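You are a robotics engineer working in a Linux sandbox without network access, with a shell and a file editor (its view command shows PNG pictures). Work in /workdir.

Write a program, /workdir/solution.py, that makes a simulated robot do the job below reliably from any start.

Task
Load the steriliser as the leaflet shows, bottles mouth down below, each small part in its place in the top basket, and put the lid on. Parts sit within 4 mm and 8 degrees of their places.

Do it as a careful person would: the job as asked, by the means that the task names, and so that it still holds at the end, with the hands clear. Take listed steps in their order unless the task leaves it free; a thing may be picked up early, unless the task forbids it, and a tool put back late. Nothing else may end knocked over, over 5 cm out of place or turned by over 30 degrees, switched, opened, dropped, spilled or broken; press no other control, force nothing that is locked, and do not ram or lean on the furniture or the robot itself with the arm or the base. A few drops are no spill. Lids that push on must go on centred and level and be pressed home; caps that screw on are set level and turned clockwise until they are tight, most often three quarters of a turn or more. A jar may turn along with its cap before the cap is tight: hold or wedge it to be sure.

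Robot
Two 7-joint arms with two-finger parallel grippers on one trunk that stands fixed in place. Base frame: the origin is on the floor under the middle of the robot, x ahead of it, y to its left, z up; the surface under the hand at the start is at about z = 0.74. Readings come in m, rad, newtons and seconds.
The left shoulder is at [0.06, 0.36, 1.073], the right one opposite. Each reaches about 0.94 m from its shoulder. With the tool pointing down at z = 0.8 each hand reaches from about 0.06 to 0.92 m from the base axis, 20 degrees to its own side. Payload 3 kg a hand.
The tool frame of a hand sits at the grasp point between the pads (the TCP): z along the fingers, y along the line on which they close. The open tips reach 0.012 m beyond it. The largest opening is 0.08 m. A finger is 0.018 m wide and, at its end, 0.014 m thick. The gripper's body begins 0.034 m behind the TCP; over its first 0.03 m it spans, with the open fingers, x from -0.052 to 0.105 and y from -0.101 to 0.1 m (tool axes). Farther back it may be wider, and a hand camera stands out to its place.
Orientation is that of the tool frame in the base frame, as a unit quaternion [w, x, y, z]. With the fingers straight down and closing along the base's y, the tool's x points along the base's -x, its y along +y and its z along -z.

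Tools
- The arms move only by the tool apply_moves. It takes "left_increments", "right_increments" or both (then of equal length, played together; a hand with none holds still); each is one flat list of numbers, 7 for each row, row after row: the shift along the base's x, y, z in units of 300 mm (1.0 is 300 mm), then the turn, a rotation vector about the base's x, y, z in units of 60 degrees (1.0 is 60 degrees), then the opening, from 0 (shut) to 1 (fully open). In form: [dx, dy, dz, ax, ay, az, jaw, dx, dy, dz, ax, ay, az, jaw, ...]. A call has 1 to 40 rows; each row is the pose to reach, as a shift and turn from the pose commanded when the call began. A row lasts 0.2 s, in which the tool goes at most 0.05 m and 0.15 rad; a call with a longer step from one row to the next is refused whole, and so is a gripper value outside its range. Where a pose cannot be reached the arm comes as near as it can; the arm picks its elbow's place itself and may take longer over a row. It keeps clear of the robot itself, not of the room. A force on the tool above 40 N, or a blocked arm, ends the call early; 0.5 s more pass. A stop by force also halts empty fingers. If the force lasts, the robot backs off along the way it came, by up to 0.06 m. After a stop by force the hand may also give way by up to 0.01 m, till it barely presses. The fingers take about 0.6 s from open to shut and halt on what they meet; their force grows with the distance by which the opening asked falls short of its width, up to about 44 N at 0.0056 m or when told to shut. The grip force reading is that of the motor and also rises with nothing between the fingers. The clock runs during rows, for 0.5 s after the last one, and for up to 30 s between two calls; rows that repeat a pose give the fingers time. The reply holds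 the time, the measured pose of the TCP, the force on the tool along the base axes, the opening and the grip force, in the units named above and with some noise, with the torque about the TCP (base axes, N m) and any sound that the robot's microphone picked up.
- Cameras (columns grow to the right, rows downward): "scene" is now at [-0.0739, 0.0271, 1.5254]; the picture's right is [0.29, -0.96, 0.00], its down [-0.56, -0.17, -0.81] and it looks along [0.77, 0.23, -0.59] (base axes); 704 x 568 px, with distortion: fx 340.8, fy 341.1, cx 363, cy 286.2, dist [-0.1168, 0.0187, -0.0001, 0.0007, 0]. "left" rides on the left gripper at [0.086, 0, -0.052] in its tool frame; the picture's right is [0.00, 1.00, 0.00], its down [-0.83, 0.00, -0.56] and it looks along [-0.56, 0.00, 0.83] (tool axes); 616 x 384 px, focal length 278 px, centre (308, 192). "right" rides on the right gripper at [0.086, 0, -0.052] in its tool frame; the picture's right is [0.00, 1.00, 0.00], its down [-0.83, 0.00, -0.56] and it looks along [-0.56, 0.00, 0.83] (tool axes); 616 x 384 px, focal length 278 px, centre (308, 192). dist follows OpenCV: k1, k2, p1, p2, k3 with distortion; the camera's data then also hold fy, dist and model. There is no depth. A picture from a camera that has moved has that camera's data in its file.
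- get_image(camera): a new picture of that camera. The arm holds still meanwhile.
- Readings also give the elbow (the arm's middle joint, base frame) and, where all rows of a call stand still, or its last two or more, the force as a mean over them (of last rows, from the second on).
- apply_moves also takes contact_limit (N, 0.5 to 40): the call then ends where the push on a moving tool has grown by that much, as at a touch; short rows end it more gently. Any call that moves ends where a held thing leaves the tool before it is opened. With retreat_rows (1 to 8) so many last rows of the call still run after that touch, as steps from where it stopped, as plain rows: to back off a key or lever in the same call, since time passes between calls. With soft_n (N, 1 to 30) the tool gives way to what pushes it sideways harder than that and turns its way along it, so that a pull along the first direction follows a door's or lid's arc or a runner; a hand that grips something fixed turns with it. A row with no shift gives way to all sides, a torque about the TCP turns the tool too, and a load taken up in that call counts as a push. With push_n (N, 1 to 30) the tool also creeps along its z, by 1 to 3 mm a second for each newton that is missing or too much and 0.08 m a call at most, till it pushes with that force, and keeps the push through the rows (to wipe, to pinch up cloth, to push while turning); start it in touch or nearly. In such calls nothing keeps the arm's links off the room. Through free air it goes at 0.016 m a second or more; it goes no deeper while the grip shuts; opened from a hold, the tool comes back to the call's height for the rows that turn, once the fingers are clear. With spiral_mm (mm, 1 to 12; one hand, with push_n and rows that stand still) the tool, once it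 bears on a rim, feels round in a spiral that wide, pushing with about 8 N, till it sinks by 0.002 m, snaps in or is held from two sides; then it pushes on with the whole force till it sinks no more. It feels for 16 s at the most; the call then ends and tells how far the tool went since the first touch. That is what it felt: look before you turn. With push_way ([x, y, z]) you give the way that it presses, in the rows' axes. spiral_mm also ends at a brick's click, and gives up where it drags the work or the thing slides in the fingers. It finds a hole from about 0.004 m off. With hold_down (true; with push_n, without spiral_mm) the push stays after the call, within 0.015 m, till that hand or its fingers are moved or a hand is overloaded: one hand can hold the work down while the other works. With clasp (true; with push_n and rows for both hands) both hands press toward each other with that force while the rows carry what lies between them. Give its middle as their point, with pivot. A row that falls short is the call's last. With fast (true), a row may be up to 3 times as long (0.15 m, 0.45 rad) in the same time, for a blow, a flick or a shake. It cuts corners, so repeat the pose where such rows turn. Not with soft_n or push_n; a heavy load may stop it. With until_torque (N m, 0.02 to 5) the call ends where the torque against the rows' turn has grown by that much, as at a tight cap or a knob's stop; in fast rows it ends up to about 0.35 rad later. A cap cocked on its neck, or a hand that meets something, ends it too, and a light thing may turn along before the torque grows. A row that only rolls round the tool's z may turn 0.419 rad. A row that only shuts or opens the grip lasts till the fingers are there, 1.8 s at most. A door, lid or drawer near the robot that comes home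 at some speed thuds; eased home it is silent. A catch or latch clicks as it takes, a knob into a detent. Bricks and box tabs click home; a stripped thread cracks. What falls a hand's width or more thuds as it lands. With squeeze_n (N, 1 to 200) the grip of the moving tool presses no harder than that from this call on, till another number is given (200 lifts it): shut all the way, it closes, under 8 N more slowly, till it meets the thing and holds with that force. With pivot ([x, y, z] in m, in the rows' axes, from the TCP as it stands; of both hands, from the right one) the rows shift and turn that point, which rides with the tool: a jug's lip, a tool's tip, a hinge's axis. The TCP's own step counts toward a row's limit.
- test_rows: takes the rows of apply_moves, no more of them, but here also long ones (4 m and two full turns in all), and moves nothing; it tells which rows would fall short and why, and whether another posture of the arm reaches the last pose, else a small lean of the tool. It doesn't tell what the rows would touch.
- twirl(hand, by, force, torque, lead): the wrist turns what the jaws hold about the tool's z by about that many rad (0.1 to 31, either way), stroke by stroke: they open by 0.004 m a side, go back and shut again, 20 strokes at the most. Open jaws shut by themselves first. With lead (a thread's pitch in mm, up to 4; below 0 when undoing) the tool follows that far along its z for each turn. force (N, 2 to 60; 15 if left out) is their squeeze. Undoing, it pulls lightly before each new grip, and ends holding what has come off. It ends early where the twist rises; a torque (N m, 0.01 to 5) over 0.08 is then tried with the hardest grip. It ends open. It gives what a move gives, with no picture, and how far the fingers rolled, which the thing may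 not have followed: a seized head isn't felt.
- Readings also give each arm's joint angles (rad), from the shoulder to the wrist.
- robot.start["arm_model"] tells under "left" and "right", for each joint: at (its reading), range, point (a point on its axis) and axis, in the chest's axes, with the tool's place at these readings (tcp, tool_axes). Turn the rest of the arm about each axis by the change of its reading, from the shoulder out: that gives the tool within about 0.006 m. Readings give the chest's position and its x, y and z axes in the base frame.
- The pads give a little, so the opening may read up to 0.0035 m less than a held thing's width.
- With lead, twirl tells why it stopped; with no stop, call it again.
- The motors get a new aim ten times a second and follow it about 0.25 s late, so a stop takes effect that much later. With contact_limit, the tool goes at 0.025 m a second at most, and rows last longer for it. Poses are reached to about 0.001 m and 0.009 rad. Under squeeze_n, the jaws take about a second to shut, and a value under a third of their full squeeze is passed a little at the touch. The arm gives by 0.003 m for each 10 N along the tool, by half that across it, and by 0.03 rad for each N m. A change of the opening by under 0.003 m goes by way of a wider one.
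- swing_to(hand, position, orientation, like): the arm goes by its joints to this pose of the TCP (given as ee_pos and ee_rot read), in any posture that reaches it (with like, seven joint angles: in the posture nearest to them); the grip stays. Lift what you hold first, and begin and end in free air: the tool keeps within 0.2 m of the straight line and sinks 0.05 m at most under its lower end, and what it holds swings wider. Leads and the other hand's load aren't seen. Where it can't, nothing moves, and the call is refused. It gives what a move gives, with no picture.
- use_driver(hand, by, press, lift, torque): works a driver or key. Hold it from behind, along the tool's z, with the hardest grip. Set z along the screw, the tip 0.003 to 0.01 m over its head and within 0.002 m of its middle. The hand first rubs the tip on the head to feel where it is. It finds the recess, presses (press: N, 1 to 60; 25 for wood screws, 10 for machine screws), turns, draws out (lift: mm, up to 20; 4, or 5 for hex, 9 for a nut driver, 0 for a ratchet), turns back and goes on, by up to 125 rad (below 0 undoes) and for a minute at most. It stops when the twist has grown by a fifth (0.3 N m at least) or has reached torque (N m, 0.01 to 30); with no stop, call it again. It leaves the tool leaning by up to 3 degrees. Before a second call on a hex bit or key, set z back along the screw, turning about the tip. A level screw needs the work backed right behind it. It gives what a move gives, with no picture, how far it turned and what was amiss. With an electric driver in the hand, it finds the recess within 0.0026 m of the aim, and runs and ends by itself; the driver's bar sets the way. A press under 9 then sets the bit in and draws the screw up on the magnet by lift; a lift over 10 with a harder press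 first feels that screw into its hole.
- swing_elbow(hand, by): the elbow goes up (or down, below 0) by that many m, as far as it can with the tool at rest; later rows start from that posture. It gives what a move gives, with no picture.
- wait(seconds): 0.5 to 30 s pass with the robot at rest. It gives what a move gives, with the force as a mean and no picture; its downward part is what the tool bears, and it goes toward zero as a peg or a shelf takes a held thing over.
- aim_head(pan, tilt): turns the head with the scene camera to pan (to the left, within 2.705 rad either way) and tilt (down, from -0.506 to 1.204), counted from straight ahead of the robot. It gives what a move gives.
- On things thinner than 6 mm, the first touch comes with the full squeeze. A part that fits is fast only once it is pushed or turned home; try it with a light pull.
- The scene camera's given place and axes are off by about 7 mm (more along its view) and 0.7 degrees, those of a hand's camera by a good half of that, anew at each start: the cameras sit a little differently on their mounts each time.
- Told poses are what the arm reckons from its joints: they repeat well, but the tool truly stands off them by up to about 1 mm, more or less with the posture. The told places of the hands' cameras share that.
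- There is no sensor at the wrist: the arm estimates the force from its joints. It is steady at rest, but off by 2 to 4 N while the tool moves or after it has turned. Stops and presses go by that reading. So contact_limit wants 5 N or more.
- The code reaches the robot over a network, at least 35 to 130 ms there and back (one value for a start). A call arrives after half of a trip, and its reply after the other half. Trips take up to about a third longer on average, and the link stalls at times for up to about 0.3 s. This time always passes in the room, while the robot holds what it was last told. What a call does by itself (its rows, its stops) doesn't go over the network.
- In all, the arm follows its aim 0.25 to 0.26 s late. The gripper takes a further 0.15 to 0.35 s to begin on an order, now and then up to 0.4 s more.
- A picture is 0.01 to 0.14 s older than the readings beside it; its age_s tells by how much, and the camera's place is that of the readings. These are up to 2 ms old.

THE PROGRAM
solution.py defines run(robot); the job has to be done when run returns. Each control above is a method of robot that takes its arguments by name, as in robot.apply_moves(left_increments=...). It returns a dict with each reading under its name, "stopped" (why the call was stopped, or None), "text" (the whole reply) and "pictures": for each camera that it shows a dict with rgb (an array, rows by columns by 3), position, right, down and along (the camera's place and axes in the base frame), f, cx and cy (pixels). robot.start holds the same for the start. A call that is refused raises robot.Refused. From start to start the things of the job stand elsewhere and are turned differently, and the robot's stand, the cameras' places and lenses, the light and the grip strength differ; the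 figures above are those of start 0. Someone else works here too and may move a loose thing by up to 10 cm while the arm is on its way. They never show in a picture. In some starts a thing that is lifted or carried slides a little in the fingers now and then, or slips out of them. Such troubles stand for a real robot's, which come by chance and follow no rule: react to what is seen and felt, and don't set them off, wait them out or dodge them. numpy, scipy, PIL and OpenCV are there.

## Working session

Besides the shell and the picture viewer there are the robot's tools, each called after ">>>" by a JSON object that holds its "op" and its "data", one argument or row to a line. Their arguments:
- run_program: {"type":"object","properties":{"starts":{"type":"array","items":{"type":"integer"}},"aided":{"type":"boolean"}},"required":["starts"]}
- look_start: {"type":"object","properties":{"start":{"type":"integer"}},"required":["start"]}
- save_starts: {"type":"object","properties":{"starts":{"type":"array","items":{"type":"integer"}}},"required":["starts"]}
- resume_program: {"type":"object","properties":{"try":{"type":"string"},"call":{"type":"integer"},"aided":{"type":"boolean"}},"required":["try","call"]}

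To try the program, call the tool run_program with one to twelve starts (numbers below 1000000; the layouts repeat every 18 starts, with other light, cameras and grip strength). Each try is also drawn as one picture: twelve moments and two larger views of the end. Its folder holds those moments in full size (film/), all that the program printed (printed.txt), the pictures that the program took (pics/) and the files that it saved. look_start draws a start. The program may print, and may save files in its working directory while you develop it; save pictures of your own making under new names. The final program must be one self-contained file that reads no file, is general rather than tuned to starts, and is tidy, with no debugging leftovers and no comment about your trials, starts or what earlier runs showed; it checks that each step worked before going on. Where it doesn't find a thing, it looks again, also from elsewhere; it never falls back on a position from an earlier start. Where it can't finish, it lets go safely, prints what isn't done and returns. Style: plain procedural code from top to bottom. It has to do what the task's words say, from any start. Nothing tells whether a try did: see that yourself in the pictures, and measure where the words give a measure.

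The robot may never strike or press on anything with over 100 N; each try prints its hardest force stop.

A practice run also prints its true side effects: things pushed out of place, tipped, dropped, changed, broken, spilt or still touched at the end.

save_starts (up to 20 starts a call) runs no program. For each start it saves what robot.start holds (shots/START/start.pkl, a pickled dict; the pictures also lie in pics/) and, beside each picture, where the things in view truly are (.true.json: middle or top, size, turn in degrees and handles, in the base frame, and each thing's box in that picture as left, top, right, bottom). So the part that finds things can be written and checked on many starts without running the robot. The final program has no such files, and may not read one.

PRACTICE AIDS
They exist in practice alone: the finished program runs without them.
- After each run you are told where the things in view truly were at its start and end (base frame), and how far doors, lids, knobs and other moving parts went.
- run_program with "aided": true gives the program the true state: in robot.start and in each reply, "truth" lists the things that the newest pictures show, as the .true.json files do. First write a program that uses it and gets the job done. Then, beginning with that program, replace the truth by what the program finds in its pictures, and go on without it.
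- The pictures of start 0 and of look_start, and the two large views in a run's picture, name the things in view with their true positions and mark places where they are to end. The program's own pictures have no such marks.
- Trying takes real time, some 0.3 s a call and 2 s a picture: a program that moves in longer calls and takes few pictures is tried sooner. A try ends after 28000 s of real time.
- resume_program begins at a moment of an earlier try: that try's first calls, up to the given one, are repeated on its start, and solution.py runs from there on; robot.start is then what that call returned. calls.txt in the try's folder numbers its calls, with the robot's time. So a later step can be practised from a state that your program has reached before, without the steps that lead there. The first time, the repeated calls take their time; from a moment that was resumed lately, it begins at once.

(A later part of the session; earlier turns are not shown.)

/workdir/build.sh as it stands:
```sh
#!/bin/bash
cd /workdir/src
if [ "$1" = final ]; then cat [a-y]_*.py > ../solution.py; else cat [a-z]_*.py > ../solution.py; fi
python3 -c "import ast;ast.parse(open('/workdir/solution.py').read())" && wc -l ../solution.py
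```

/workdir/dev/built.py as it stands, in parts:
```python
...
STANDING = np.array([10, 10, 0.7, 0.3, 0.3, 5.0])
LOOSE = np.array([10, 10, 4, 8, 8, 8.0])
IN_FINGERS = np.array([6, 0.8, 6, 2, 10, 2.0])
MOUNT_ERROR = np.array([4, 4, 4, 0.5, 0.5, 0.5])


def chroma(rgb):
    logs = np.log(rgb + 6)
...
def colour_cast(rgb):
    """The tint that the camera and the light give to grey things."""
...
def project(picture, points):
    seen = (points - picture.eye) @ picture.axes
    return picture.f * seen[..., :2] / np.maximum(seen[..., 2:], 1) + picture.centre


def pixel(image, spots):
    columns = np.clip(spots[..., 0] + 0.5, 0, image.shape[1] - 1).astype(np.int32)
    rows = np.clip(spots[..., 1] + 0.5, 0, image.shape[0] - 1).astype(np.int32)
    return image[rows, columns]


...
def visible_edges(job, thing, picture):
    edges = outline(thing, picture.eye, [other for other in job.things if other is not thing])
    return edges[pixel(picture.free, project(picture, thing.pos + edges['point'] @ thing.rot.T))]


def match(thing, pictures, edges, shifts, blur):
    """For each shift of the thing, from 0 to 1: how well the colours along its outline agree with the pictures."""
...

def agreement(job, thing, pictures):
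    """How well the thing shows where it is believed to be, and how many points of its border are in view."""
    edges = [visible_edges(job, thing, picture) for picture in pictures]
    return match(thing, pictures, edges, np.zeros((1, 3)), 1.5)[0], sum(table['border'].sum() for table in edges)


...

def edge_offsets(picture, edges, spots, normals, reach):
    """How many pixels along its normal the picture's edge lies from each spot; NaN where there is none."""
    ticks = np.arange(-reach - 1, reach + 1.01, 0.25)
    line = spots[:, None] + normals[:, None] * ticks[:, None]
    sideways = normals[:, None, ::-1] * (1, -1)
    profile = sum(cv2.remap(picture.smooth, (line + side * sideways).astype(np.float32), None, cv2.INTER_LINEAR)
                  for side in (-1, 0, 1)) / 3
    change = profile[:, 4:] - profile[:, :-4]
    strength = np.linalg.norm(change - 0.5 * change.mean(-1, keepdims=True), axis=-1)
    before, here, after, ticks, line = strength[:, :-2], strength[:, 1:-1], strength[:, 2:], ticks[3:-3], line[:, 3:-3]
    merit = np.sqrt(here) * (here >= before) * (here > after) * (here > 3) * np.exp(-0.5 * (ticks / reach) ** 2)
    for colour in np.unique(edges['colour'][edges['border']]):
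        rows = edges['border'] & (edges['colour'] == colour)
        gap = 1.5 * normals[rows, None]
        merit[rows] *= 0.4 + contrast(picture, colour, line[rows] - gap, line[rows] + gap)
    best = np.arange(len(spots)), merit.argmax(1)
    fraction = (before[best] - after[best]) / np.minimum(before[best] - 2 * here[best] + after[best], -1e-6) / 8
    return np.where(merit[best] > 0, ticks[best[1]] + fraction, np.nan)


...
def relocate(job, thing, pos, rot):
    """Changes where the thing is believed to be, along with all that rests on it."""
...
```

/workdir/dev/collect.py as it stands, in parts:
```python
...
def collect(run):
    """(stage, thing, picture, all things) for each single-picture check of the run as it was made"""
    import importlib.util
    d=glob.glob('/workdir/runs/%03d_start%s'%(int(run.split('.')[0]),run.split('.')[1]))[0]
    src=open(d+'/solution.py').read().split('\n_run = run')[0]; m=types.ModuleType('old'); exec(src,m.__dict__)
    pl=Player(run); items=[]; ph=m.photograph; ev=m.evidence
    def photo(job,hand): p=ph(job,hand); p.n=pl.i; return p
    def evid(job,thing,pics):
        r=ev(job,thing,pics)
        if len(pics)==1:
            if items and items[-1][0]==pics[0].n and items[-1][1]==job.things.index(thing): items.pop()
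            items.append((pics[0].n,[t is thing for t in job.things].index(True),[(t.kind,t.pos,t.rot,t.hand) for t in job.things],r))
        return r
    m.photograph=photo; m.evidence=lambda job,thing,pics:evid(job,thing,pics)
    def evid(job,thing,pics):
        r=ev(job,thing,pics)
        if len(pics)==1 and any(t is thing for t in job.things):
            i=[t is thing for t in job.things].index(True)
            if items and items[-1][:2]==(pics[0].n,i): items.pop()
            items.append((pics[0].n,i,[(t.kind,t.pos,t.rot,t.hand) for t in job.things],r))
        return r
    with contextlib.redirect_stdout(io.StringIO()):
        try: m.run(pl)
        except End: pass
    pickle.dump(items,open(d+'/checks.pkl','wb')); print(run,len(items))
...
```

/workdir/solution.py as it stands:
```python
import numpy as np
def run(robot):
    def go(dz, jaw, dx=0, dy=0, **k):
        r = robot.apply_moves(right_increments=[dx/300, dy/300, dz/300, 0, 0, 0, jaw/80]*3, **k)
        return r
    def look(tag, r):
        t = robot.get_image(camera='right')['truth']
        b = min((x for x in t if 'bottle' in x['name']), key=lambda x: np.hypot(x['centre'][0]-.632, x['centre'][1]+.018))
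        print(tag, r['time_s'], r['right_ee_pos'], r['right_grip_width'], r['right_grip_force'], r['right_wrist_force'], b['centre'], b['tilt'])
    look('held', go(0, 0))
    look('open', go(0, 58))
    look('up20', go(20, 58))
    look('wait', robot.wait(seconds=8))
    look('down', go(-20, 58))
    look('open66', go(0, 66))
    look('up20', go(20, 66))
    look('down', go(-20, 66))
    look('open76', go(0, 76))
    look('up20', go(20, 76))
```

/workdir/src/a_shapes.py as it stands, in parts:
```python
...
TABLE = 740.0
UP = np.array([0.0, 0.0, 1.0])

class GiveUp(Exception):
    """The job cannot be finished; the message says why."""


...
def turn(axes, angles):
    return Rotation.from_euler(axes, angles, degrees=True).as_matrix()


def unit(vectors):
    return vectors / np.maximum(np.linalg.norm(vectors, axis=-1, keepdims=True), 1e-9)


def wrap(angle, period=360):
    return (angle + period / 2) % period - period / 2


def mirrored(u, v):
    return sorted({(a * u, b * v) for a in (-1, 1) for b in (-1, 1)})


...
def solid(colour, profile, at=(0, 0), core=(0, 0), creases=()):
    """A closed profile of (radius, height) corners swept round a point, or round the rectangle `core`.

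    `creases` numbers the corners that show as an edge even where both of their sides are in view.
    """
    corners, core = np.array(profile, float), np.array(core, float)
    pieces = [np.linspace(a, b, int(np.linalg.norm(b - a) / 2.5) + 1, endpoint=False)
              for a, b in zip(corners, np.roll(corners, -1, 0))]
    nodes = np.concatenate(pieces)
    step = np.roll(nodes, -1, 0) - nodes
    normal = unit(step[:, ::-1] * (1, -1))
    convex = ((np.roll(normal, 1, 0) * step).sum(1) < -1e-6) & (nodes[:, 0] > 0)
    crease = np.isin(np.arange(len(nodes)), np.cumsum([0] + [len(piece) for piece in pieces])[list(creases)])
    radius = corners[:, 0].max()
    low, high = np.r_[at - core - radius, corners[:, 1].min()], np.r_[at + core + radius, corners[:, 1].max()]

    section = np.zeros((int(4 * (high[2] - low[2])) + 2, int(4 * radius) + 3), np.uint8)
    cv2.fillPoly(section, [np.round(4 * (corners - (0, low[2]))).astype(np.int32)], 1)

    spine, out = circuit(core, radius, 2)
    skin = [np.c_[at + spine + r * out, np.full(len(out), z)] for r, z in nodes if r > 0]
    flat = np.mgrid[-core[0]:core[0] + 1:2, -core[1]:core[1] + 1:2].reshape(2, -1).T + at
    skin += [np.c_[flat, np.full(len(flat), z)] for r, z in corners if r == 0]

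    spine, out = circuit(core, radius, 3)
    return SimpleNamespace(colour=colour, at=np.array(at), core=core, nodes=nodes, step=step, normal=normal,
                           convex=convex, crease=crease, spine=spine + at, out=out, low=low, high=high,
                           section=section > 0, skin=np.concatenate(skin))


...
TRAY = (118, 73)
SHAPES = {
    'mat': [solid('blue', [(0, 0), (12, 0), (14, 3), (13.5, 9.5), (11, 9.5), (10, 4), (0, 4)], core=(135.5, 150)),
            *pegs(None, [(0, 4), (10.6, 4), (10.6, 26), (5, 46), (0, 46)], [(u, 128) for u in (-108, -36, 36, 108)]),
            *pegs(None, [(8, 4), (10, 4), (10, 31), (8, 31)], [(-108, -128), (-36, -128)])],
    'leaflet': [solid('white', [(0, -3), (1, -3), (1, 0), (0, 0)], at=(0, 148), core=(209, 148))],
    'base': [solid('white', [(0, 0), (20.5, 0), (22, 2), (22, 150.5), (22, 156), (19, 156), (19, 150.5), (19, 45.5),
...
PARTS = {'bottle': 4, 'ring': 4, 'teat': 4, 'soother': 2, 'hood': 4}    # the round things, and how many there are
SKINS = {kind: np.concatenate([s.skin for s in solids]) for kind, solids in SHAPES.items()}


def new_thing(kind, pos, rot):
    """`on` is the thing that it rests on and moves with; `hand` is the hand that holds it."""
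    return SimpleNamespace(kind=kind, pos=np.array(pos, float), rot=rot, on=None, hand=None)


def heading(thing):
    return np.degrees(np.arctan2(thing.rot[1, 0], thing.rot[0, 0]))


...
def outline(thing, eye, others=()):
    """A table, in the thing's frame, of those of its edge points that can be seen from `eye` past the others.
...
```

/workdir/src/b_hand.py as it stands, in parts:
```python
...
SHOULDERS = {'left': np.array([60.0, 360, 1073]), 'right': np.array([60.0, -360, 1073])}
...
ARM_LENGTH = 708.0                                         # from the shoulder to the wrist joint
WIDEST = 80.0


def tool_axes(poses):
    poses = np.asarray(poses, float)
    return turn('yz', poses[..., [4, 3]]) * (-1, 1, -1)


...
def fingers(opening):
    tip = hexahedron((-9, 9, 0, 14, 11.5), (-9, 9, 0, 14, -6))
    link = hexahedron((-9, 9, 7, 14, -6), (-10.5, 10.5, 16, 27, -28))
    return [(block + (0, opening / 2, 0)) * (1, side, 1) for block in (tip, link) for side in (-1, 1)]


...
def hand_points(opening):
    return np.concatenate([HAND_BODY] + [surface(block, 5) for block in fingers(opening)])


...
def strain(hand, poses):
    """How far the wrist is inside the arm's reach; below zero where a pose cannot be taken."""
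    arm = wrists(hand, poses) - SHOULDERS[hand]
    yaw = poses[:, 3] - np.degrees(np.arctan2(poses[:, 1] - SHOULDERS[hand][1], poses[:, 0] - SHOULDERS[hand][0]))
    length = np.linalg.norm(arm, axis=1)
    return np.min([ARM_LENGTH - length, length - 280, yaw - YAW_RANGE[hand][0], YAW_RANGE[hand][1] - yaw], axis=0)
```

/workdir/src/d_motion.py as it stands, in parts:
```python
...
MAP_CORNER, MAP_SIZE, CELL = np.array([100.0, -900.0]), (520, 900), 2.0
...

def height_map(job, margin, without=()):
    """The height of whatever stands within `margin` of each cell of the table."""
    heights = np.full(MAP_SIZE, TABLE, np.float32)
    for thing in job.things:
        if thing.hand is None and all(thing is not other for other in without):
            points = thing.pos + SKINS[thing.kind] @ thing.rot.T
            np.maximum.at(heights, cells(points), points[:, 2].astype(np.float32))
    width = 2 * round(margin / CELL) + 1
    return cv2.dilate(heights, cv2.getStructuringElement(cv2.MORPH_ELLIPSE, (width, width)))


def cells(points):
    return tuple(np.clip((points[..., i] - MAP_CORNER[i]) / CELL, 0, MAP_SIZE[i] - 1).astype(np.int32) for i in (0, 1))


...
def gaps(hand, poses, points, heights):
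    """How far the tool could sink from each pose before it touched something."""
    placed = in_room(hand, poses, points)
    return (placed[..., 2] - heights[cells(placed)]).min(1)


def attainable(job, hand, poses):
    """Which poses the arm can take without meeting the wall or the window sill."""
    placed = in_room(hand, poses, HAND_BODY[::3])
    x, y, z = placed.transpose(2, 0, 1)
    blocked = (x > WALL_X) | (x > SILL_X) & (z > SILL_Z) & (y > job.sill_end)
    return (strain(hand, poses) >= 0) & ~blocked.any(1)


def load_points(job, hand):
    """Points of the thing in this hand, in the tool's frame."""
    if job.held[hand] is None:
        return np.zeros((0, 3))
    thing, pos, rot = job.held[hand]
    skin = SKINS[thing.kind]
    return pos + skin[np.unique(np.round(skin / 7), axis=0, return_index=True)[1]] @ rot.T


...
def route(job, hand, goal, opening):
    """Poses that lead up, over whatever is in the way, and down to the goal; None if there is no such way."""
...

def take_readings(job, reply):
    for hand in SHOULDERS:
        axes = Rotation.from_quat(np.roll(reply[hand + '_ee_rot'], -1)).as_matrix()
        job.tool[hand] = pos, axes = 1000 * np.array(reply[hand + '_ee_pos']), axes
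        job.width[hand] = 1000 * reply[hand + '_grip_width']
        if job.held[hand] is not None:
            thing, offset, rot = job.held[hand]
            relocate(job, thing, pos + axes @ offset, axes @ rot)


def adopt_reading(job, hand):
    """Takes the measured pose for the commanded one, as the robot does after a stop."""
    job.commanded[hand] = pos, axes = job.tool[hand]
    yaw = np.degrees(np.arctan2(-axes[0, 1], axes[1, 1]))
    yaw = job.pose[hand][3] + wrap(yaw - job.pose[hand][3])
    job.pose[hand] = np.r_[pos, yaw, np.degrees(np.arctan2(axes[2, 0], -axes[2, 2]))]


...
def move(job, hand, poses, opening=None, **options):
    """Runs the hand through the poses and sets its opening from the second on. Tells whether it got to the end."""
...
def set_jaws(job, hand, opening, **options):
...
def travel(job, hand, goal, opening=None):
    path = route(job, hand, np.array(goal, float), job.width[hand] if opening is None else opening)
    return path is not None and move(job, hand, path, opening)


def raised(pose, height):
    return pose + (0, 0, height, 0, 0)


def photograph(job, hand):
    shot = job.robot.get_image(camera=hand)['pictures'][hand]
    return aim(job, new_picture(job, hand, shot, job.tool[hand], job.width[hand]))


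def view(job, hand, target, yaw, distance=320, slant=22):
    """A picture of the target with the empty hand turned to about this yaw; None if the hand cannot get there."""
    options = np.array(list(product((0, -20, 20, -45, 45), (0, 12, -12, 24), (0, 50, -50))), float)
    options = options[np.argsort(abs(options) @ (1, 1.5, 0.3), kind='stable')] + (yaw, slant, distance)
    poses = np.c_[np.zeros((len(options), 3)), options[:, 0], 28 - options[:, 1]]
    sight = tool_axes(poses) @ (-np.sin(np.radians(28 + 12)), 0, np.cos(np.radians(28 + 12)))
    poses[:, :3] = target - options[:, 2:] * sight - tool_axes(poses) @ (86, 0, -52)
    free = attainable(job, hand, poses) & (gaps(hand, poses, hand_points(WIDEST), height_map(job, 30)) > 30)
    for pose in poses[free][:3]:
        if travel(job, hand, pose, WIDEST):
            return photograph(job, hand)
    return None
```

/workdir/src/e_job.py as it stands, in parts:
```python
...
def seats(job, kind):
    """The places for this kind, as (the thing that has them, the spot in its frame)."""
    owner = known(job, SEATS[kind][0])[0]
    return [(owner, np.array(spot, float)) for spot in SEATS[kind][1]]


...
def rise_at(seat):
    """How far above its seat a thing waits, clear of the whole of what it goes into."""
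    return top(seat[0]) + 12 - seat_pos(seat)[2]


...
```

>>> {"op": "resume_program", "data": {
  "try": "007_start7",
  "call": 49,
  "aided": true
}}

```text
start 7: the program ran to its end; ended at 162 s after 20 calls; force stops 0; side effects: none; picture: runs/009_start7/film.png
truly, at the start (base frame, m): steriliser base middle [0.612, 0.062, 0.818], turned -106.0 degrees; washed bottle middle [0.83, -0.208, 0.794], turned -89.0 degrees; washed hood middle [0.766, -0.209, 0.765], turned -89.0 degrees; washed ring middle [0.702, -0.21, 0.754], turned -89.0 degrees; latex teat middle [0.638, -0.211, 0.763], turned -89.0 degrees; washed bottle middle [0.831, -0.28, 0.794], turned -89.0 degrees; washed hood middle [0.767, -0.281, 0.765], turned -89.0 degrees; washed ring middle [0.703, -0.282, 0.754], turned -89.0 degrees; latex teat middle [0.639, -0.283, 0.763], turned -89.0 degrees; washed bottle middle [0.832, -0.352, 0.794], turned -89.0 degrees; washed hood middle [0.768, -0.353, 0.765], turned -89.0 degrees; washed ring middle [0.704, -0.354, 0.754], turned -89.0 degrees; latex teat middle [0.64, -0.355, 0.763], turned -89.0 degrees; washed bottle middle [0.833, -0.424, 0.794], turned -89.0 degrees; washed hood middle [0.769, -0.425, 0.765], turned -89.0 degrees; washed ring middle [0.705, -0.426, 0.754], turned -89.0 degrees
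truly, at the end (base frame, m): steriliser base middle [0.612, 0.062, 0.818], turned -106.0 degrees; washed bottle middle [0.83, -0.208, 0.794], turned -89.0 degrees; washed hood middle [0.766, -0.209, 0.765], turned -89.0 degrees; washed ring middle [0.702, -0.21, 0.754], turned -89.0 degrees; latex teat middle [0.638, -0.211, 0.763], turned -89.0 degrees; washed bottle middle [0.67, 0.12, 0.836], turned -79.0 degrees; washed hood middle [0.767, -0.281, 0.765], turned -89.0 degrees; washed ring middle [0.703, -0.282, 0.754], turned -89.0 degrees; latex teat middle [0.639, -0.283, 0.763], turned -89.0 degrees; washed bottle middle [0.593, 0.142, 0.836], turned -89.0 degrees; washed hood middle [0.768, -0.353, 0.765], turned -89.0 degrees; washed ring middle [0.704, -0.354, 0.754], turned -89.0 degrees; latex teat middle [0.64, -0.355, 0.763], turned -89.0 degrees; washed bottle middle [0.631, -0.019, 0.836], turned -88.0 degrees; washed hood middle [0.769, -0.425, 0.765], turned -89.0 degrees; washed ring middle [0.705, -0.426, 0.754], turned -89.0 degrees
held 141.3 [0.6321, -0.0188, 0.8765] 0.0466 24.8 [-0.2, 2.8, 1.8] [0.632, -0.019, 0.836] 0
open 143.6 [0.6321, -0.0187, 0.8764] 0.0576 0.0 [-0.7, 3.2, 0.8] [0.631, -0.021, 0.837] 3
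up20 144.9 [0.6317, -0.0186, 0.8963] 0.0576 0.0 [-0.4, 1.2, 0.0] [0.63, -0.021, 0.857] 3
wait 153.6 [0.6318, -0.0186, 0.8963] 0.0576 0.1 [-0.3, 1.2, 0.3] [0.63, -0.021, 0.857] 3
down 155.0 [0.6316, -0.0185, 0.8758] 0.0576 0.1 [0.9, 1.8, -0.3] [0.631, -0.019, 0.836] 0
open66 156.5 [0.6316, -0.0185, 0.8759] 0.0658 0.0 [1.0, 1.3, -0.6] [0.631, -0.019, 0.836] 0
up20 157.9 [0.6322, -0.0186, 0.8963] 0.0658 0.0 [0.1, 2.7, -2.0] [0.631, -0.019, 0.836] 0
down 159.2 [0.6324, -0.0186, 0.8764] 0.0658 0.0 [0.0, 1.1, 0.2] [0.631, -0.019, 0.836] 0
open76 161.0 [0.6323, -0.0186, 0.8764] 0.0757 0.0 [0.0, 0.7, 0.1] [0.631, -0.019, 0.836] 0
up20 162.3 [0.6318, -0.018, 0.8966] 0.0757 0.1 [0.6, 2.6, -0.3] [0.631, -0.019, 0.836] 0
```

```bash
cd /workdir && python - <<'E'
s=open('solution.py').read()
s=s[:s.index("    look('held'")]+"""    look('held', go(0, 0))
    look('open', go(0, 58))
    look('dip', go(-1.5, 58))
    look('up20', go(20, 58))
"""
open('solution.py','w').write(s)
E
```

```text
(no output)
```

>>> {"op": "resume_program", "data": {
  "try": "007_start7",
  "call": 49,
  "aided": true
}}

```text
start 7: the program ran to its end; ended at 146 s after 8 calls; force stops 0; side effects: none; picture: runs/010_start7/film.png
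truly, at the start (base frame, m): steriliser base middle [0.612, 0.062, 0.818], turned -106.0 degrees; washed bottle middle [0.83, -0.208, 0.794], turned -89.0 degrees; washed hood middle [0.766, -0.209, 0.765], turned -89.0 degrees; washed ring middle [0.702, -0.21, 0.754], turned -89.0 degrees; latex teat middle [0.638, -0.211, 0.763], turned -89.0 degrees; washed bottle middle [0.831, -0.28, 0.794], turned -89.0 degrees; washed hood middle [0.767, -0.281, 0.765], turned -89.0 degrees; washed ring middle [0.703, -0.282, 0.754], turned -89.0 degrees; latex teat middle [0.639, -0.283, 0.763], turned -89.0 degrees; washed bottle middle [0.832, -0.352, 0.794], turned -89.0 degrees; washed hood middle [0.768, -0.353, 0.765], turned -89.0 degrees; washed ring middle [0.704, -0.354, 0.754], turned -89.0 degrees; latex teat middle [0.64, -0.355, 0.763], turned -89.0 degrees; washed bottle middle [0.833, -0.424, 0.794], turned -89.0 degrees; washed hood middle [0.769, -0.425, 0.765], turned -89.0 degrees; washed ring middle [0.705, -0.426, 0.754], turned -89.0 degrees
truly, at the end (base frame, m): steriliser base middle [0.612, 0.062, 0.818], turned -106.0 degrees; washed bottle middle [0.83, -0.208, 0.794], turned -89.0 degrees; washed hood middle [0.766, -0.209, 0.765], turned -89.0 degrees; washed bottle middle [0.67, 0.12, 0.836], turned -79.0 degrees; washed hood middle [0.767, -0.281, 0.765], turned -89.0 degrees; washed ring middle [0.703, -0.282, 0.754], turned -89.0 degrees; latex teat middle [0.639, -0.283, 0.763], turned -89.0 degrees; washed bottle middle [0.593, 0.142, 0.836], turned -89.0 degrees; washed hood middle [0.768, -0.353, 0.765], turned -89.0 degrees; washed ring middle [0.704, -0.354, 0.754], turned -89.0 degrees; latex teat middle [0.64, -0.355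, 0.763], turned -89.0 degrees; washed bottle middle [0.632, -0.019, 0.836], turned -89.0 degrees; washed hood middle [0.769, -0.425, 0.765], turned -89.0 degrees; washed ring middle [0.705, -0.426, 0.754], turned -89.0 degrees; latex teat middle [0.641, -0.427, 0.763], turned -89.0 degrees; dummy middle [0.574, -0.212, 0.766], turned -89.0 degrees
held 141.3 [0.6321, -0.0188, 0.8765] 0.0466 24.8 [-0.2, 2.8, 1.8] [0.632, -0.019, 0.836] 0
open 143.6 [0.6321, -0.0187, 0.8764] 0.0576 0.0 [-0.7, 3.2, 0.8] [0.631, -0.021, 0.837] 3
dip 144.9 [0.6321, -0.0186, 0.8758] 0.0579 0.1 [-0.5, 1.8, 3.6] [0.63, -0.021, 0.837] 3
up20 146.2 [0.6316, -0.0185, 0.8951] 0.0576 0.0 [0.3, 1.9, -0.2] [0.632, -0.019, 0.836] 0
```

```bash
cd /workdir && cp -r src /tmp/src_v1 && python - <<'E'
s=open('src/a_shapes.py').read()
s=s.replace('''class GiveUp(Exception):
    """The job cannot be finished; the message says why."""
''','''class Upset(Exception):
    """A step went wrong, but may work after a new look."""


class GiveUp(Exception):
    """The job cannot be finished; the message says why."""
''')
s=s.replace('''def new_thing(kind, pos, rot):
    """`on` is the thing that it rests on and moves with; `hand` is the hand that holds it."""
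    return SimpleNamespace(kind=kind, pos=np.array(pos, float), rot=rot, on=None, hand=None)


def heading(thing):
    return np.degrees(np.arctan2(thing.rot[1, 0], thing.rot[0, 0]))
''','''def new_thing(kind, pos, rot, lost=False):
    """`pos` is its foot, `on` what it was put on, `hand` the hand that holds it; a `lost` thing has to be looked for."""
    return SimpleNamespace(kind=kind, pos=np.array(pos, float), rot=rot, on=None, hand=None, lost=lost)


def heading(thing):
    return np.degrees(np.arctan2(thing.rot[1, 0], thing.rot[0, 0]))


def lean(thing):
    return np.degrees(np.arccos(np.clip(thing.rot[2, 2], -1, 1)))


def middle(thing):
    return thing.pos + HEIGHTS[thing.kind] / 2 * thing.rot[:, 2]


def skin(thing):
    return thing.pos + SKINS[thing.kind] @ thing.rot.T
''')
s=s.replace('''for kind, solids in SHAPES.items()}
''','''for kind, solids in SHAPES.items()}
HEIGHTS = {kind: points[:, 2].max() for kind, points in SKINS.items()}
''')
s=s.replace("""    skin = [np.c_[at + spine + r * out, np.full(len(out), z)] for r, z in nodes if r > 0]""","""    hoops = [np.c_[at + spine + r * out, np.full(len(out), z)] for r, z in nodes if r > 0]""")
s=s.replace("""    skin += [np.c_[flat, np.full(len(flat), z)] for r, z in corners if r == 0]""","""    faces = [np.c_[flat, np.full(len(flat), z)] for r, z in corners if r == 0]""")
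s=s.replace("skin=np.concatenate(skin))","skin=np.concatenate(hoops + faces))")
open('src/a_shapes.py','w').write(s)

s=open('src/c_vision.py').read()
s=s.replace("""LOOSE = np""","""SETTLED = np.array([10, 10, 0.7, 4, 4, 5.0])
LOOSE = np""")
s=s.replace("""MOUNT_ERROR = np.array([4, 4, 4, 0.5, 0.5, 0.5])
""","""MOUNT_ERROR = np.array([4, 4, 4, 0.5, 0.5, 0.5])

SEEN, SURE = 0.48, 0.68    # evidence from which a thing counts as seen, and from which no better fit is sought
""")
s=s.replace("[other for other in job.things if other is not thing])","[other for other in job.things if other is not thing and not other.lost])")
a=s.index('def agreement('); b=s.index('def edge_offsets')
s=s[:a]+'''def alignment(thing, pictures, edges, shifts):
    """For each shift of the thing, up to 1: how much of its outline lies along edges of the pictures."""
    total, count = np.zeros(len(shifts)), 4
    for picture, table in zip(pictures, edges):
        rows = table[::len(table) // 150 + 1]
        points = thing.pos + rows['point'] @ thing.rot.T
        normals = unit(project(picture, points + rows['across'] @ thing.rot.T) - project(picture, points)) @ (1, -1j)
        spots = project(picture, points + shifts[:, None])
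        seen = pixel(picture.free, spots)
        total += (seen * (pixel(picture.grain, spots) * normals ** 2).real).sum(1)
        count += seen.sum(1)
    return total / count


def evidence(job, thing, pictures):
    """Up to 1: how well the thing shows, by its edges and its colours, where it is believed to be."""
    edges, tints = [visible_edges(job, thing, picture) for picture in pictures], [0]
    for picture, table in zip(pictures, edges):
        for colour in COLOURS:
            rows = table[table['border'] & (table['colour'] == colour)]
            inner = project(picture, thing.pos + (rows['point'] - 1.5 * rows['across']) @ thing.rot.T)
            tints += list(np.exp(-(pixel(picture.mismatch[colour], inner) / 0.25) ** 2))
    return alignment(thing, pictures, edges, np.zeros((1, 3)))[0] * min(np.mean(tints) / 0.55, 1)


def in_view(job, thing, pictures):
    enough = 70 if thing.kind in PARTS else 250
    return sum(len(visible_edges(job, thing, picture)) for picture in pictures) > enough


def grid(half, step, axes=((1, 0, 0), (0, 1, 0))):
    ticks = step * np.arange(-(half // step), half // step + 1)
    return np.array(list(product(ticks, ticks)), float) @ np.array(axes, float)


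def best_shifts(starts, pictures, shifts, blur):
    """Each starting pose at the shift where it suits the pictures best, as (score, thing), the best first."""
    found = []
    for start in starts:
        edges = [outline(start, picture.eye) for picture in pictures]
        scores = match(start, pictures, edges, shifts, blur)
        if blur < 4:
            scores = (scores + alignment(start, pictures, edges, shifts)) / 2
        found.append((scores.max(), new_thing(start.kind, start.pos + shifts[scores.argmax()], start.rot)))
    return sorted(found, key=lambda pair: -pair[0])


'''+s[b:]
s+='''

def fit_best(job, thing, guesses, pictures, freedom, reaches, frame=None):
    """Fits the thing from each guess and leaves it at the best of the fits, whose evidence it returns."""
    fits = []
    for guess in guesses:
        relocate(job, thing, guess.pos, guess.rot)
        fit(job, [thing], pictures, freedom, reaches, frame)
        fits.append((evidence(job, thing, pictures), thing.pos, thing.rot))
    score, pos, rot = max(fits, key=lambda found: found[0])
    relocate(job, thing, pos, rot)
    return score


def track(job, thing, pictures, freedom):
    """Refits a thing near where it is believed to be, standing or in the fingers. Tells whether it shows there."""
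    before = new_thing(thing.kind, thing.pos, thing.rot)
    frame = job.tool[thing.hand] if thing.hand else None
    score = fit_best(job, thing, [before], pictures, freedom, (4, 2.5, 2), frame)
    if score < SURE:
        starts, shifts = [before], grid(14, 2)
        if frame:
            pivot, axes = frame
            spins = Rotation.from_rotvec(np.arange(-24, 25, 4)[:, None] * axes[:, 1], degrees=True).as_matrix()
            starts = [new_thing(thing.kind, pivot + spin @ (before.pos - pivot), spin @ before.rot) for spin in spins]
            shifts = grid(12, 1.5, axes.T[::2])
        guesses = [guess for _, guess in best_shifts(starts, pictures, shifts, 2)[:3]]
        guesses += [before, new_thing(thing.kind, thing.pos, thing.rot)]
        score = fit_best(job, thing, guesses, pictures, freedom, (7, 4, 2.5, 2), frame)
    if score < SEEN:
        relocate(job, thing, before.pos, before.rot)
    return score >= SEEN
'''
open('src/c_vision.py','w').write(s)

s=open('src/d_motion.py').read()
a=s.index('def height_map'); b=s.index('def cells')
s=s[:a]+'''def disc(radius):
    return cv2.getStructuringElement(cv2.MORPH_ELLIPSE, (2 * round(radius / CELL) + 1,) * 2)


def relief(things):
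    """The height of these things over each cell of the table."""
    heights = np.full(MAP_SIZE, TABLE, np.float32)
    for thing in things:
        points = skin(thing)
        np.maximum.at(heights, cells(points), points[:, 2].astype(np.float32))
    return heights


def height_map(job, margin, target=None):
    """The height of whatever stands within `margin` of each cell. The thing to be picked gets no margin."""
    heights = relief(thing for thing in job.things if thing.hand is None and thing is not target)
    return np.maximum(cv2.dilate(heights, disc(margin)), relief([target] if target else []))


'''+s[b:]
s=s.replace("""    skin = SKINS[thing.kind]
    return pos + skin[np.unique(np.round(skin / 7), axis=0, return_index=True)[1]] @ rot.T""","""    points = SKINS[thing.kind]
    return pos + points[np.unique(np.round(points / 7), axis=0, return_index=True)[1]] @ rot.T""")
a=s.index('def view(')
s=s[:a]+'''def park(job, hand):
    if np.linalg.norm(job.pose[hand] - PARKED[hand]) > 20:
        travel(job, hand, PARKED[hand], WIDEST)


def make_room(job, hand):
    park(job, 'left' if hand == 'right' else 'right')


def view(job, hand, target, yaw):
    """A picture of the target from above, with the empty hand at about this yaw; None if it cannot get there."""
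    changes = np.array(list(product((0, -20, 20, -45, 45), (0, 12, -12, -24, 24), (0, -40, 40, 80))), float)
    yaws, tilts, distances = (changes[np.argsort(abs(changes) @ (1, 1.5, 0.3), kind='stable')] + (yaw, 6, 320)).T
    poses = np.c_[np.zeros((len(yaws), 3)), yaws, tilts]
    poses[:, :3] = target - distances[:, None] * (tool_axes(poses) @ SIGHT) - tool_axes(poses) @ CAMERA
    free = attainable(job, hand, poses) & (gaps(hand, poses, hand_points(WIDEST), height_map(job, 50)) > 30)
    for pose in poses[free & (poses[:, 2] > 960)][:3]:
        if travel(job, hand, pose, WIDEST):
            return photograph(job, hand)
    return None


def views(job, hand, plan):
    """The pictures of those (target, yaw) pairs that the hand can get to."""
    make_room(job, hand)
    pictures = [view(job, hand, target, yaw) for target, yaw in plan]
    return [picture for picture in pictures if picture is not None]
'''
s=s.replace("""def take_readings(job, reply):""","""PARKED = {'left': np.array([540.0, 450, 1070, 0, 5]), 'right': np.array([500.0, -400, 1070, 0, 5])}


def take_readings(job, reply):""")
open('src/d_motion.py','w').write(s)
s=open('src/b_hand.py').read()
s=s.replace("WIDEST = 80.0\n","WIDEST = 80.0\nCAMERA, SIGHT = np.array([86, 0, -52]), np.array([-0.64, 0, 0.77])    # in the tool's frame; a sight past the fingers\n")
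open('src/b_hand.py','w').write(s)
E
rm src/e_job.py
cat > src/e_find.py <<'E'


# ------------------------------------------------------------------------------------------------------ finding

# Stretches of the table to look over, one after the other, for a thing that is not where it was last.
AREAS = np.array([(x, y, TABLE) for x in (400, 660, 840) for y in (-330, -110, 170, 470)], float)


def known(job, kind):
    return [thing for thing in job.things if thing.kind == kind]


def find_large(job, thing, pictures, centre):
    """Looks for the mat, the base, the basket or the lid: flat on the table, or on top of what it belongs on."""
    places = np.r_[centre[:2], TABLE] + grid(200, 200)
    searches = [(places, ON_TABLE)]
    if thing.kind in SEATS and not known(job, SEATS[thing.kind][0])[0].lost:
        searches.append((seat_pos(seats(job, thing.kind)[0]) + np.outer((0, 12, 24), UP), LOOSE))
    before = thing.pos, thing.rot
    for places, freedom in searches:
        starts = [new_thing(thing.kind, place, turn('z', yaw)) for place in places for yaw in range(-180, 0, 6)]
        guesses = [guess for score, guess in best_shifts(starts, pictures, grid(104, 8), 5)[:3] if score > 0.3]
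        if guesses and fit_best(job, thing, guesses, pictures, freedom, (14, 10, 7, 4, 2.5, 2)) > 0.4:
            thing.lost, thing.on = False, None
            return
    relocate(job, thing, *before)


def find_leaflet(job, pictures):
    """The leaflet leans behind the base, and only has to be kept clear of."""
    base = known(job, 'base')[0]
    starts = [new_thing('leaflet', (850, base.pos[1], TABLE + 3), turn('xz', (61, yaw))) for yaw in range(-105, -74, 3)]
    shifts = grid(120, 6)
    scores = np.array([match(start, pictures, [visible_edges(job, start, picture) for picture in pictures], shifts, 5)
                       for start in starts])
    start, shift = np.unravel_index(scores.argmax(), scores.shape)
    job.things.append(new_thing('leaflet', starts[start].pos + shifts[shift], starts[start].rot))


def apart(job, part):
    """Whether the part is clear of all others that are accounted for."""
    return all(np.linalg.norm(middle(part) - middle(other)) > 20
               for other in job.things if other.kind in PARTS and other is not part and not other.lost)


def find_on_mat(job, kind, pictures):
    """Finds those parts of this kind that stand upright on the mat."""
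    mat = known(job, 'mat')[0]
    starts = [new_thing(kind, mat.pos + shift + 4.2 * UP, mat.rot) for shift in grid(150, 50)]
    guesses = [guess for _, guess in best_shifts(starts, pictures, grid(25, 2.5), 2.5)[:20]]
    for part in known(job, kind):
        while part.lost and guesses:
            guess = guesses.pop(0)
            if apart(job, guess):
                part.lost = fit_best(job, part, [guess], pictures, ON_TABLE, (4, 2.5, 2)) < SEEN or not apart(job, part)


def unexplained(job, picture, colour):
    """From 0 to 1 for each pixel: whether it has this colour, which no known thing accounts for."""
    tint = np.exp(-(picture.mismatch[colour] / 0.14) ** 2) * picture.free
    for thing in job.things:
        for shape in SHAPES[thing.kind]:
            if shape.colour == colour and not thing.lost:
                spots = np.clip(project(picture, thing.pos + shape.skin[::5] @ thing.rot.T), -3000, 3000)
                cv2.fillConvexPoly(tint, cv2.convexHull(spots.astype(np.int32)), 0)
    return cv2.GaussianBlur(tint, (0, 0), 2.5)


def sightings(job, kind, pictures, centre):
    """Points on the table, the mat or a tray over which the pictures show a blob of this kind's colour."""
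    surfaces = relief(thing for thing in job.things if thing.kind not in PARTS and not thing.lost)
    surfaces = cv2.morphologyEx(cv2.dilate(surfaces, disc(2)), cv2.MORPH_OPEN, disc(22))
    spots = centre + grid(320, 6)
    spots[:, 2] = surfaces[cells(spots)]
    circle = np.array([(np.cos(angle), np.sin(angle)) for angle in np.arange(8) * np.pi / 4])
    scores = np.zeros(len(spots))
    for colour in {shape.colour for shape in SHAPES[kind]}:
        blobs = 0
        for picture in pictures:
            tint, around = unexplained(job, picture, colour), (circle @ picture.axes[:, :2].T)[:, None]
            inner, outer = (pixel(tint, project(picture, spots + 20 * UP + radius * around)) for radius in (11, 38))
            blobs += np.maximum(inner.mean(0) - np.median(outer, axis=0), 0) / len(pictures)
        scores = np.maximum(scores, blobs)
    found = []
    while len(found) < 6 and scores.max() > 0.05:
        found.append(spots[scores.argmax()])
        scores[np.linalg.norm(spots - found[-1], axis=1) < 32] = 0
    return found


def find_part(job, part, pictures, centre):
    """Looks for a part that may have come to rest anywhere and any way up."""
    spins = [turn('zyz', (heading(part) - way, slant, way)) for slant in range(0, 181, 15)
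             for way in np.linspace(0, 360, max(1, round(24 * np.sin(np.radians(slant)))), endpoint=False)]
    step = HEIGHTS[part.kind] / 30 + 1.5
    shifts = np.concatenate([grid(5 * step, step) + height * UP for height in (0, 8, 16)])
    best = 0, part.pos, part.rot
    for spot in sightings(job, part.kind, pictures, centre):
        starts = [new_thing(part.kind, spot, rot) for rot in spins]
        for start in starts:
            start.pos = start.pos + spot - np.r_[middle(start)[:2], skin(start)[:, 2].min()]
        guesses = [guess for _, guess in best_shifts(starts, pictures, shifts, 3)[:10]]
        score = fit_best(job, part, guesses, pictures, LOOSE, (7, 5, 4, 2.5, 2))
        if score > best[0] and apart(job, part) and skin(part)[:, 2].min() > TABLE - 5:
            best = score, part.pos, part.rot
        if best[0] > SURE:
            break
    part.lost, part.on = best[0] < SEEN + 0.05, None
    relocate(job, part, *best[1:])


def uncovered(job):
    """The things that can be checked: all but the leaflet and what the basket or the lid closes in."""
    closed = [thing.on.kind for thing in job.things if thing.kind not in PARTS and thing.on and not thing.lost]
    return [thing for thing in job.things if thing.kind != 'leaflet' and thing.kind not in closed
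            and not (thing.kind in PARTS and SEATS[thing.kind][0] in closed and thing.on)]


def look_over(job, target):
    """Looks at the target from three sides, checks the things near it, and seeks the lost ones there."""
    hand, side = ('left', -1) if target[1] > 0 else ('right', 1)
    pictures = views(job, hand, [(target, side * yaw) for yaw in (170, 60, -50)])
    if not pictures:
        return
    for thing in uncovered(job):
        if np.linalg.norm((thing.pos - target)[:2]) < 170 and in_view(job, thing, pictures):
            freedom = ON_TABLE if thing.kind in ('mat', 'base') else LOOSE
            thing.lost = not (track(job, thing, pictures, freedom) and (thing.kind not in PARTS or apart(job, thing)))
    for thing in job.things:
        if thing.lost:
            (find_part if thing.kind in PARTS else find_large)(job, thing, pictures, target)


def take_stock(job):
    """Seeks each lost thing where it was last, and then all over the table."""
    for thing in job.things:
        if thing.lost:
            areas = AREAS[np.argsort(np.linalg.norm((AREAS - thing.pos)[:, :2], axis=1))]
            for target in [np.r_[thing.pos[:2], min(thing.pos[2], TABLE + 100)], *areas]:
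                look_over(job, target)
                if not thing.lost:
                    return take_stock(job)
            raise GiveUp(f'a {thing.kind} is nowhere to be seen')


def survey(job):
    """Finds all things, and from the same pictures how each camera sits on its hand."""
    pictures = {}
    for hand, pose in (('left', PARKED['left']), ('right', PARKED['right'] + (40, 230, 0, 0, 0))):
        move(job, hand, [raised(job.pose[hand], max(0, 1050 - job.pose[hand][2])), pose], WIDEST)
        pictures[hand] = [photograph(job, hand)]
    sides = {'mat': ('right', -280), 'base': ('right', 0), 'basket': ('left', 400), 'lid': ('left', 400)}
    job.things = [new_thing(kind, (720, y, TABLE), np.eye(3), lost=True) for kind, (_, y) in sides.items()]
    for thing in job.things:
        find_large(job, thing, pictures[sides[thing.kind][0]], thing.pos)
    take_stock(job)
    mat, base, basket, lid = job.things
    job.sill_end = mat.pos[1] + 200

    rim = base.pos + 80 * UP
    pictures['right'] += views(job, 'right', [(rim, 30), (mat.pos, -60), (mat.pos, 70), (mat.pos, 180)])
    pictures['left'] += views(job, 'left', [((lid.pos + basket.pos) / 2, -10), (basket.pos, 50), (basket.pos, -170),
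                                            (rim, -70)])
    for hand, things in (('left', [basket, base]), ('right', [mat, base])):
        fit(job, things, pictures[hand], ON_TABLE, (12, 8, 5), calibrate=True)
        fit(job, things, pictures[hand], ON_TABLE, calibrate=True)
    fit(job, [lid], pictures['left'], ON_TABLE, (10, 6, 4, 2))
    find_leaflet(job, pictures['left'] + pictures['right'])

    parts = [new_thing(kind, mat.pos, mat.rot, lost=True) for kind, count in PARTS.items() for _ in range(count)]
    job.things += parts
    for kind in ('bottle', 'hood', 'ring', 'teat', 'soother'):
        find_on_mat(job, kind, pictures['right'])
    fit(job, [part for part in parts if not part.lost] + [base], pictures['right'], ON_TABLE, calibrate=True)
    take_stock(job)
E
cat > src/f_plan.py <<'E'


# ----------------------------------------------------------------------------------------------------- planning

# For each kind, in the leaflet's order: what it goes on, and where its foot belongs in that thing's frame.
SEATS = {
    'bottle': ('base', [(u, v, 45.5) for u, v in mirrored(72, 40)]),
    'basket': ('base', [(0, 0, 149.5)]),
    'ring': ('basket', [(u, v, 3.8) for u, v in mirrored(52, 0) + mirrored(0, 56)]),
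    'teat': ('basket', [(u, v, 3.8) for u, v in mirrored(52, 56)]),
    'soother': ('basket', [(u, v, 5) for u, v in mirrored(104, 0)]),
    'hood': ('basket', [(u, v, 3.8) for u, v in mirrored(104, 56)]),
    'lid': ('basket', [(0, 0, 24.5)]),
}

# tips: heights on the upright thing that the fingertips come down to, the surest first; fallen: the same for a fallen
# one; spare: how much higher they may stay; drop: how far above its seat it may be let go; play: room at each pad
# before they shut; squeeze, press: newtons in the grip and on the seat.
GRIPS = {kind: SimpleNamespace(tips=tips, fallen=fallen, spare=spare, drop=drop, play=play, squeeze=squeeze, press=press)
         for kind, tips, fallen, spare, drop, play, squeeze, press in (
             ('bottle', (75,), 76, 9, 6, 5, 22, 7), ('basket', (34,), 34, 2, 0, 9, 25, 12),
             ('ring', (2.5,), 1, 4, 6, 4, 18, 7), ('teat', (4.5, 22), 4.5, 2, 7, 4, 15, 7),
             ('soother', (31.5,), 19, 0, 10, 5, 18, 7), ('hood', (10,), 10, 10, 14, 4, 18, 7),
             ('lid', (42,), 42, 4, 0, 8, 35, 20))}
YAWS, TILTS = np.arange(-240.0, 241, 10), np.arange(-45.0, 51, 5)
TABLE_TILTS = (-30, 45)    # the most that the hand can lean with its fingers down at the table


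def seats(job, kind):
    """The places for this kind, as (the thing that has them, the spot in its frame)."""
    owner = known(job, SEATS[kind][0])[0]
    return [(owner, np.array(spot, float)) for spot in SEATS[kind][1]]


def seat_pos(seat):
    return seat[0].pos + seat[0].rot @ seat[1]


def seated(thing, seat):
    offset = middle(thing) - seat_pos(seat) - HEIGHTS[thing.kind] / 2 * UP
    if thing.lost or thing.hand or np.linalg.norm(offset[:2]) > 3.7:
        return False
    if thing.kind in PARTS:
        return abs(offset[2]) < 3 and lean(thing) < 7
    highest_corner = offset[2] + abs(thing.rot[2, :2]) @ TRAY
    return highest_corner < 3 and abs(wrap(heading(thing) - heading(seat[0]), 180)) < 2


def free_seats(job, kinds):
    """The (kind, seat) pairs still to be filled, in order, and the seats of each kind from the farthest on."""
    return [(kind, seat) for kind in kinds
            for seat in sorted(seats(job, kind), key=lambda seat: -np.linalg.norm(seat_pos(seat) - SHOULDERS['right']))
            if not any(seated(thing, seat) for thing in known(job, kind))]


def misfit_cost(kind, angle):
    """What it costs to put a thing down turned by this angle from the way that the leaflet shows."""
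    cost = {'basket': np.inf, 'lid': np.inf, 'soother': 80}.get(kind, 0)
    return np.where(abs(wrap(angle, 180)) < 1, 0, cost)


def grasp_poses(foot, axis, tip, yaws, tilts):
    """Poses in which the pads are on the axis of a thing, with the fingertips' last corner at the height `tip` on it."""
    poses = np.stack(np.broadcast_arrays(0.0, 0.0, 0.0, yaws, tilts), axis=-1).reshape(-1, 5)
    along = tool_axes(poses)[..., 2]
    height = tip + 5.5 * abs(along @ axis) + 9 * np.linalg.norm(np.cross(along, axis), axis=1)
    poses[:, :3] = foot + height[:, None] * axis - 6 * along
    return poses


def clearance_maps(job, target=None):
    return [height_map(job, margin, target) for margin in (2, 4, 8)]


def pose_costs(job, hand, poses, rise, opening, maps, lifts):
    """For each lift of each pose: its cost in nearness to things and to the arm's limits; infinite if it is unusable."""
    costs = np.full((len(lifts), len(poses)), np.inf)
    usable = np.flatnonzero(strain(hand, poses) >= 0)
    for height in (0, rise):
        usable = usable[attainable(job, hand, raised(poses[usable], height))] if len(usable) else usable
    points = hand_points(opening)
    for heights, cost, gap in zip(maps, (30, 10, 0), (0.5, 1, 1.4)):
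        if len(usable):
            clear = gaps(hand, poses[usable], points, heights) + lifts[:, None] > gap
            costs[:, usable] = np.where(clear, cost, costs[:, usable])
            usable = usable[clear[-1]]
    for pose in job.failed[hand]:
        costs += 50 * (np.linalg.norm(poses - pose, axis=1) < 28)
    return costs + np.clip(25 - strain(hand, poses), 0, 25) + 0.5 * abs(poses[:, 4]) + 0.2 * np.maximum(-poses[:, 4], 0)


def rise_over(thing, pose):
    """How far above this grasp the hand waits, with the fingertips clear of the thing."""
    return skin(thing)[:, 2].max() + 28 - pose[2]


def rise_at(seat):
    """How far above its seat a thing waits, clear of the whole of what it goes into."""
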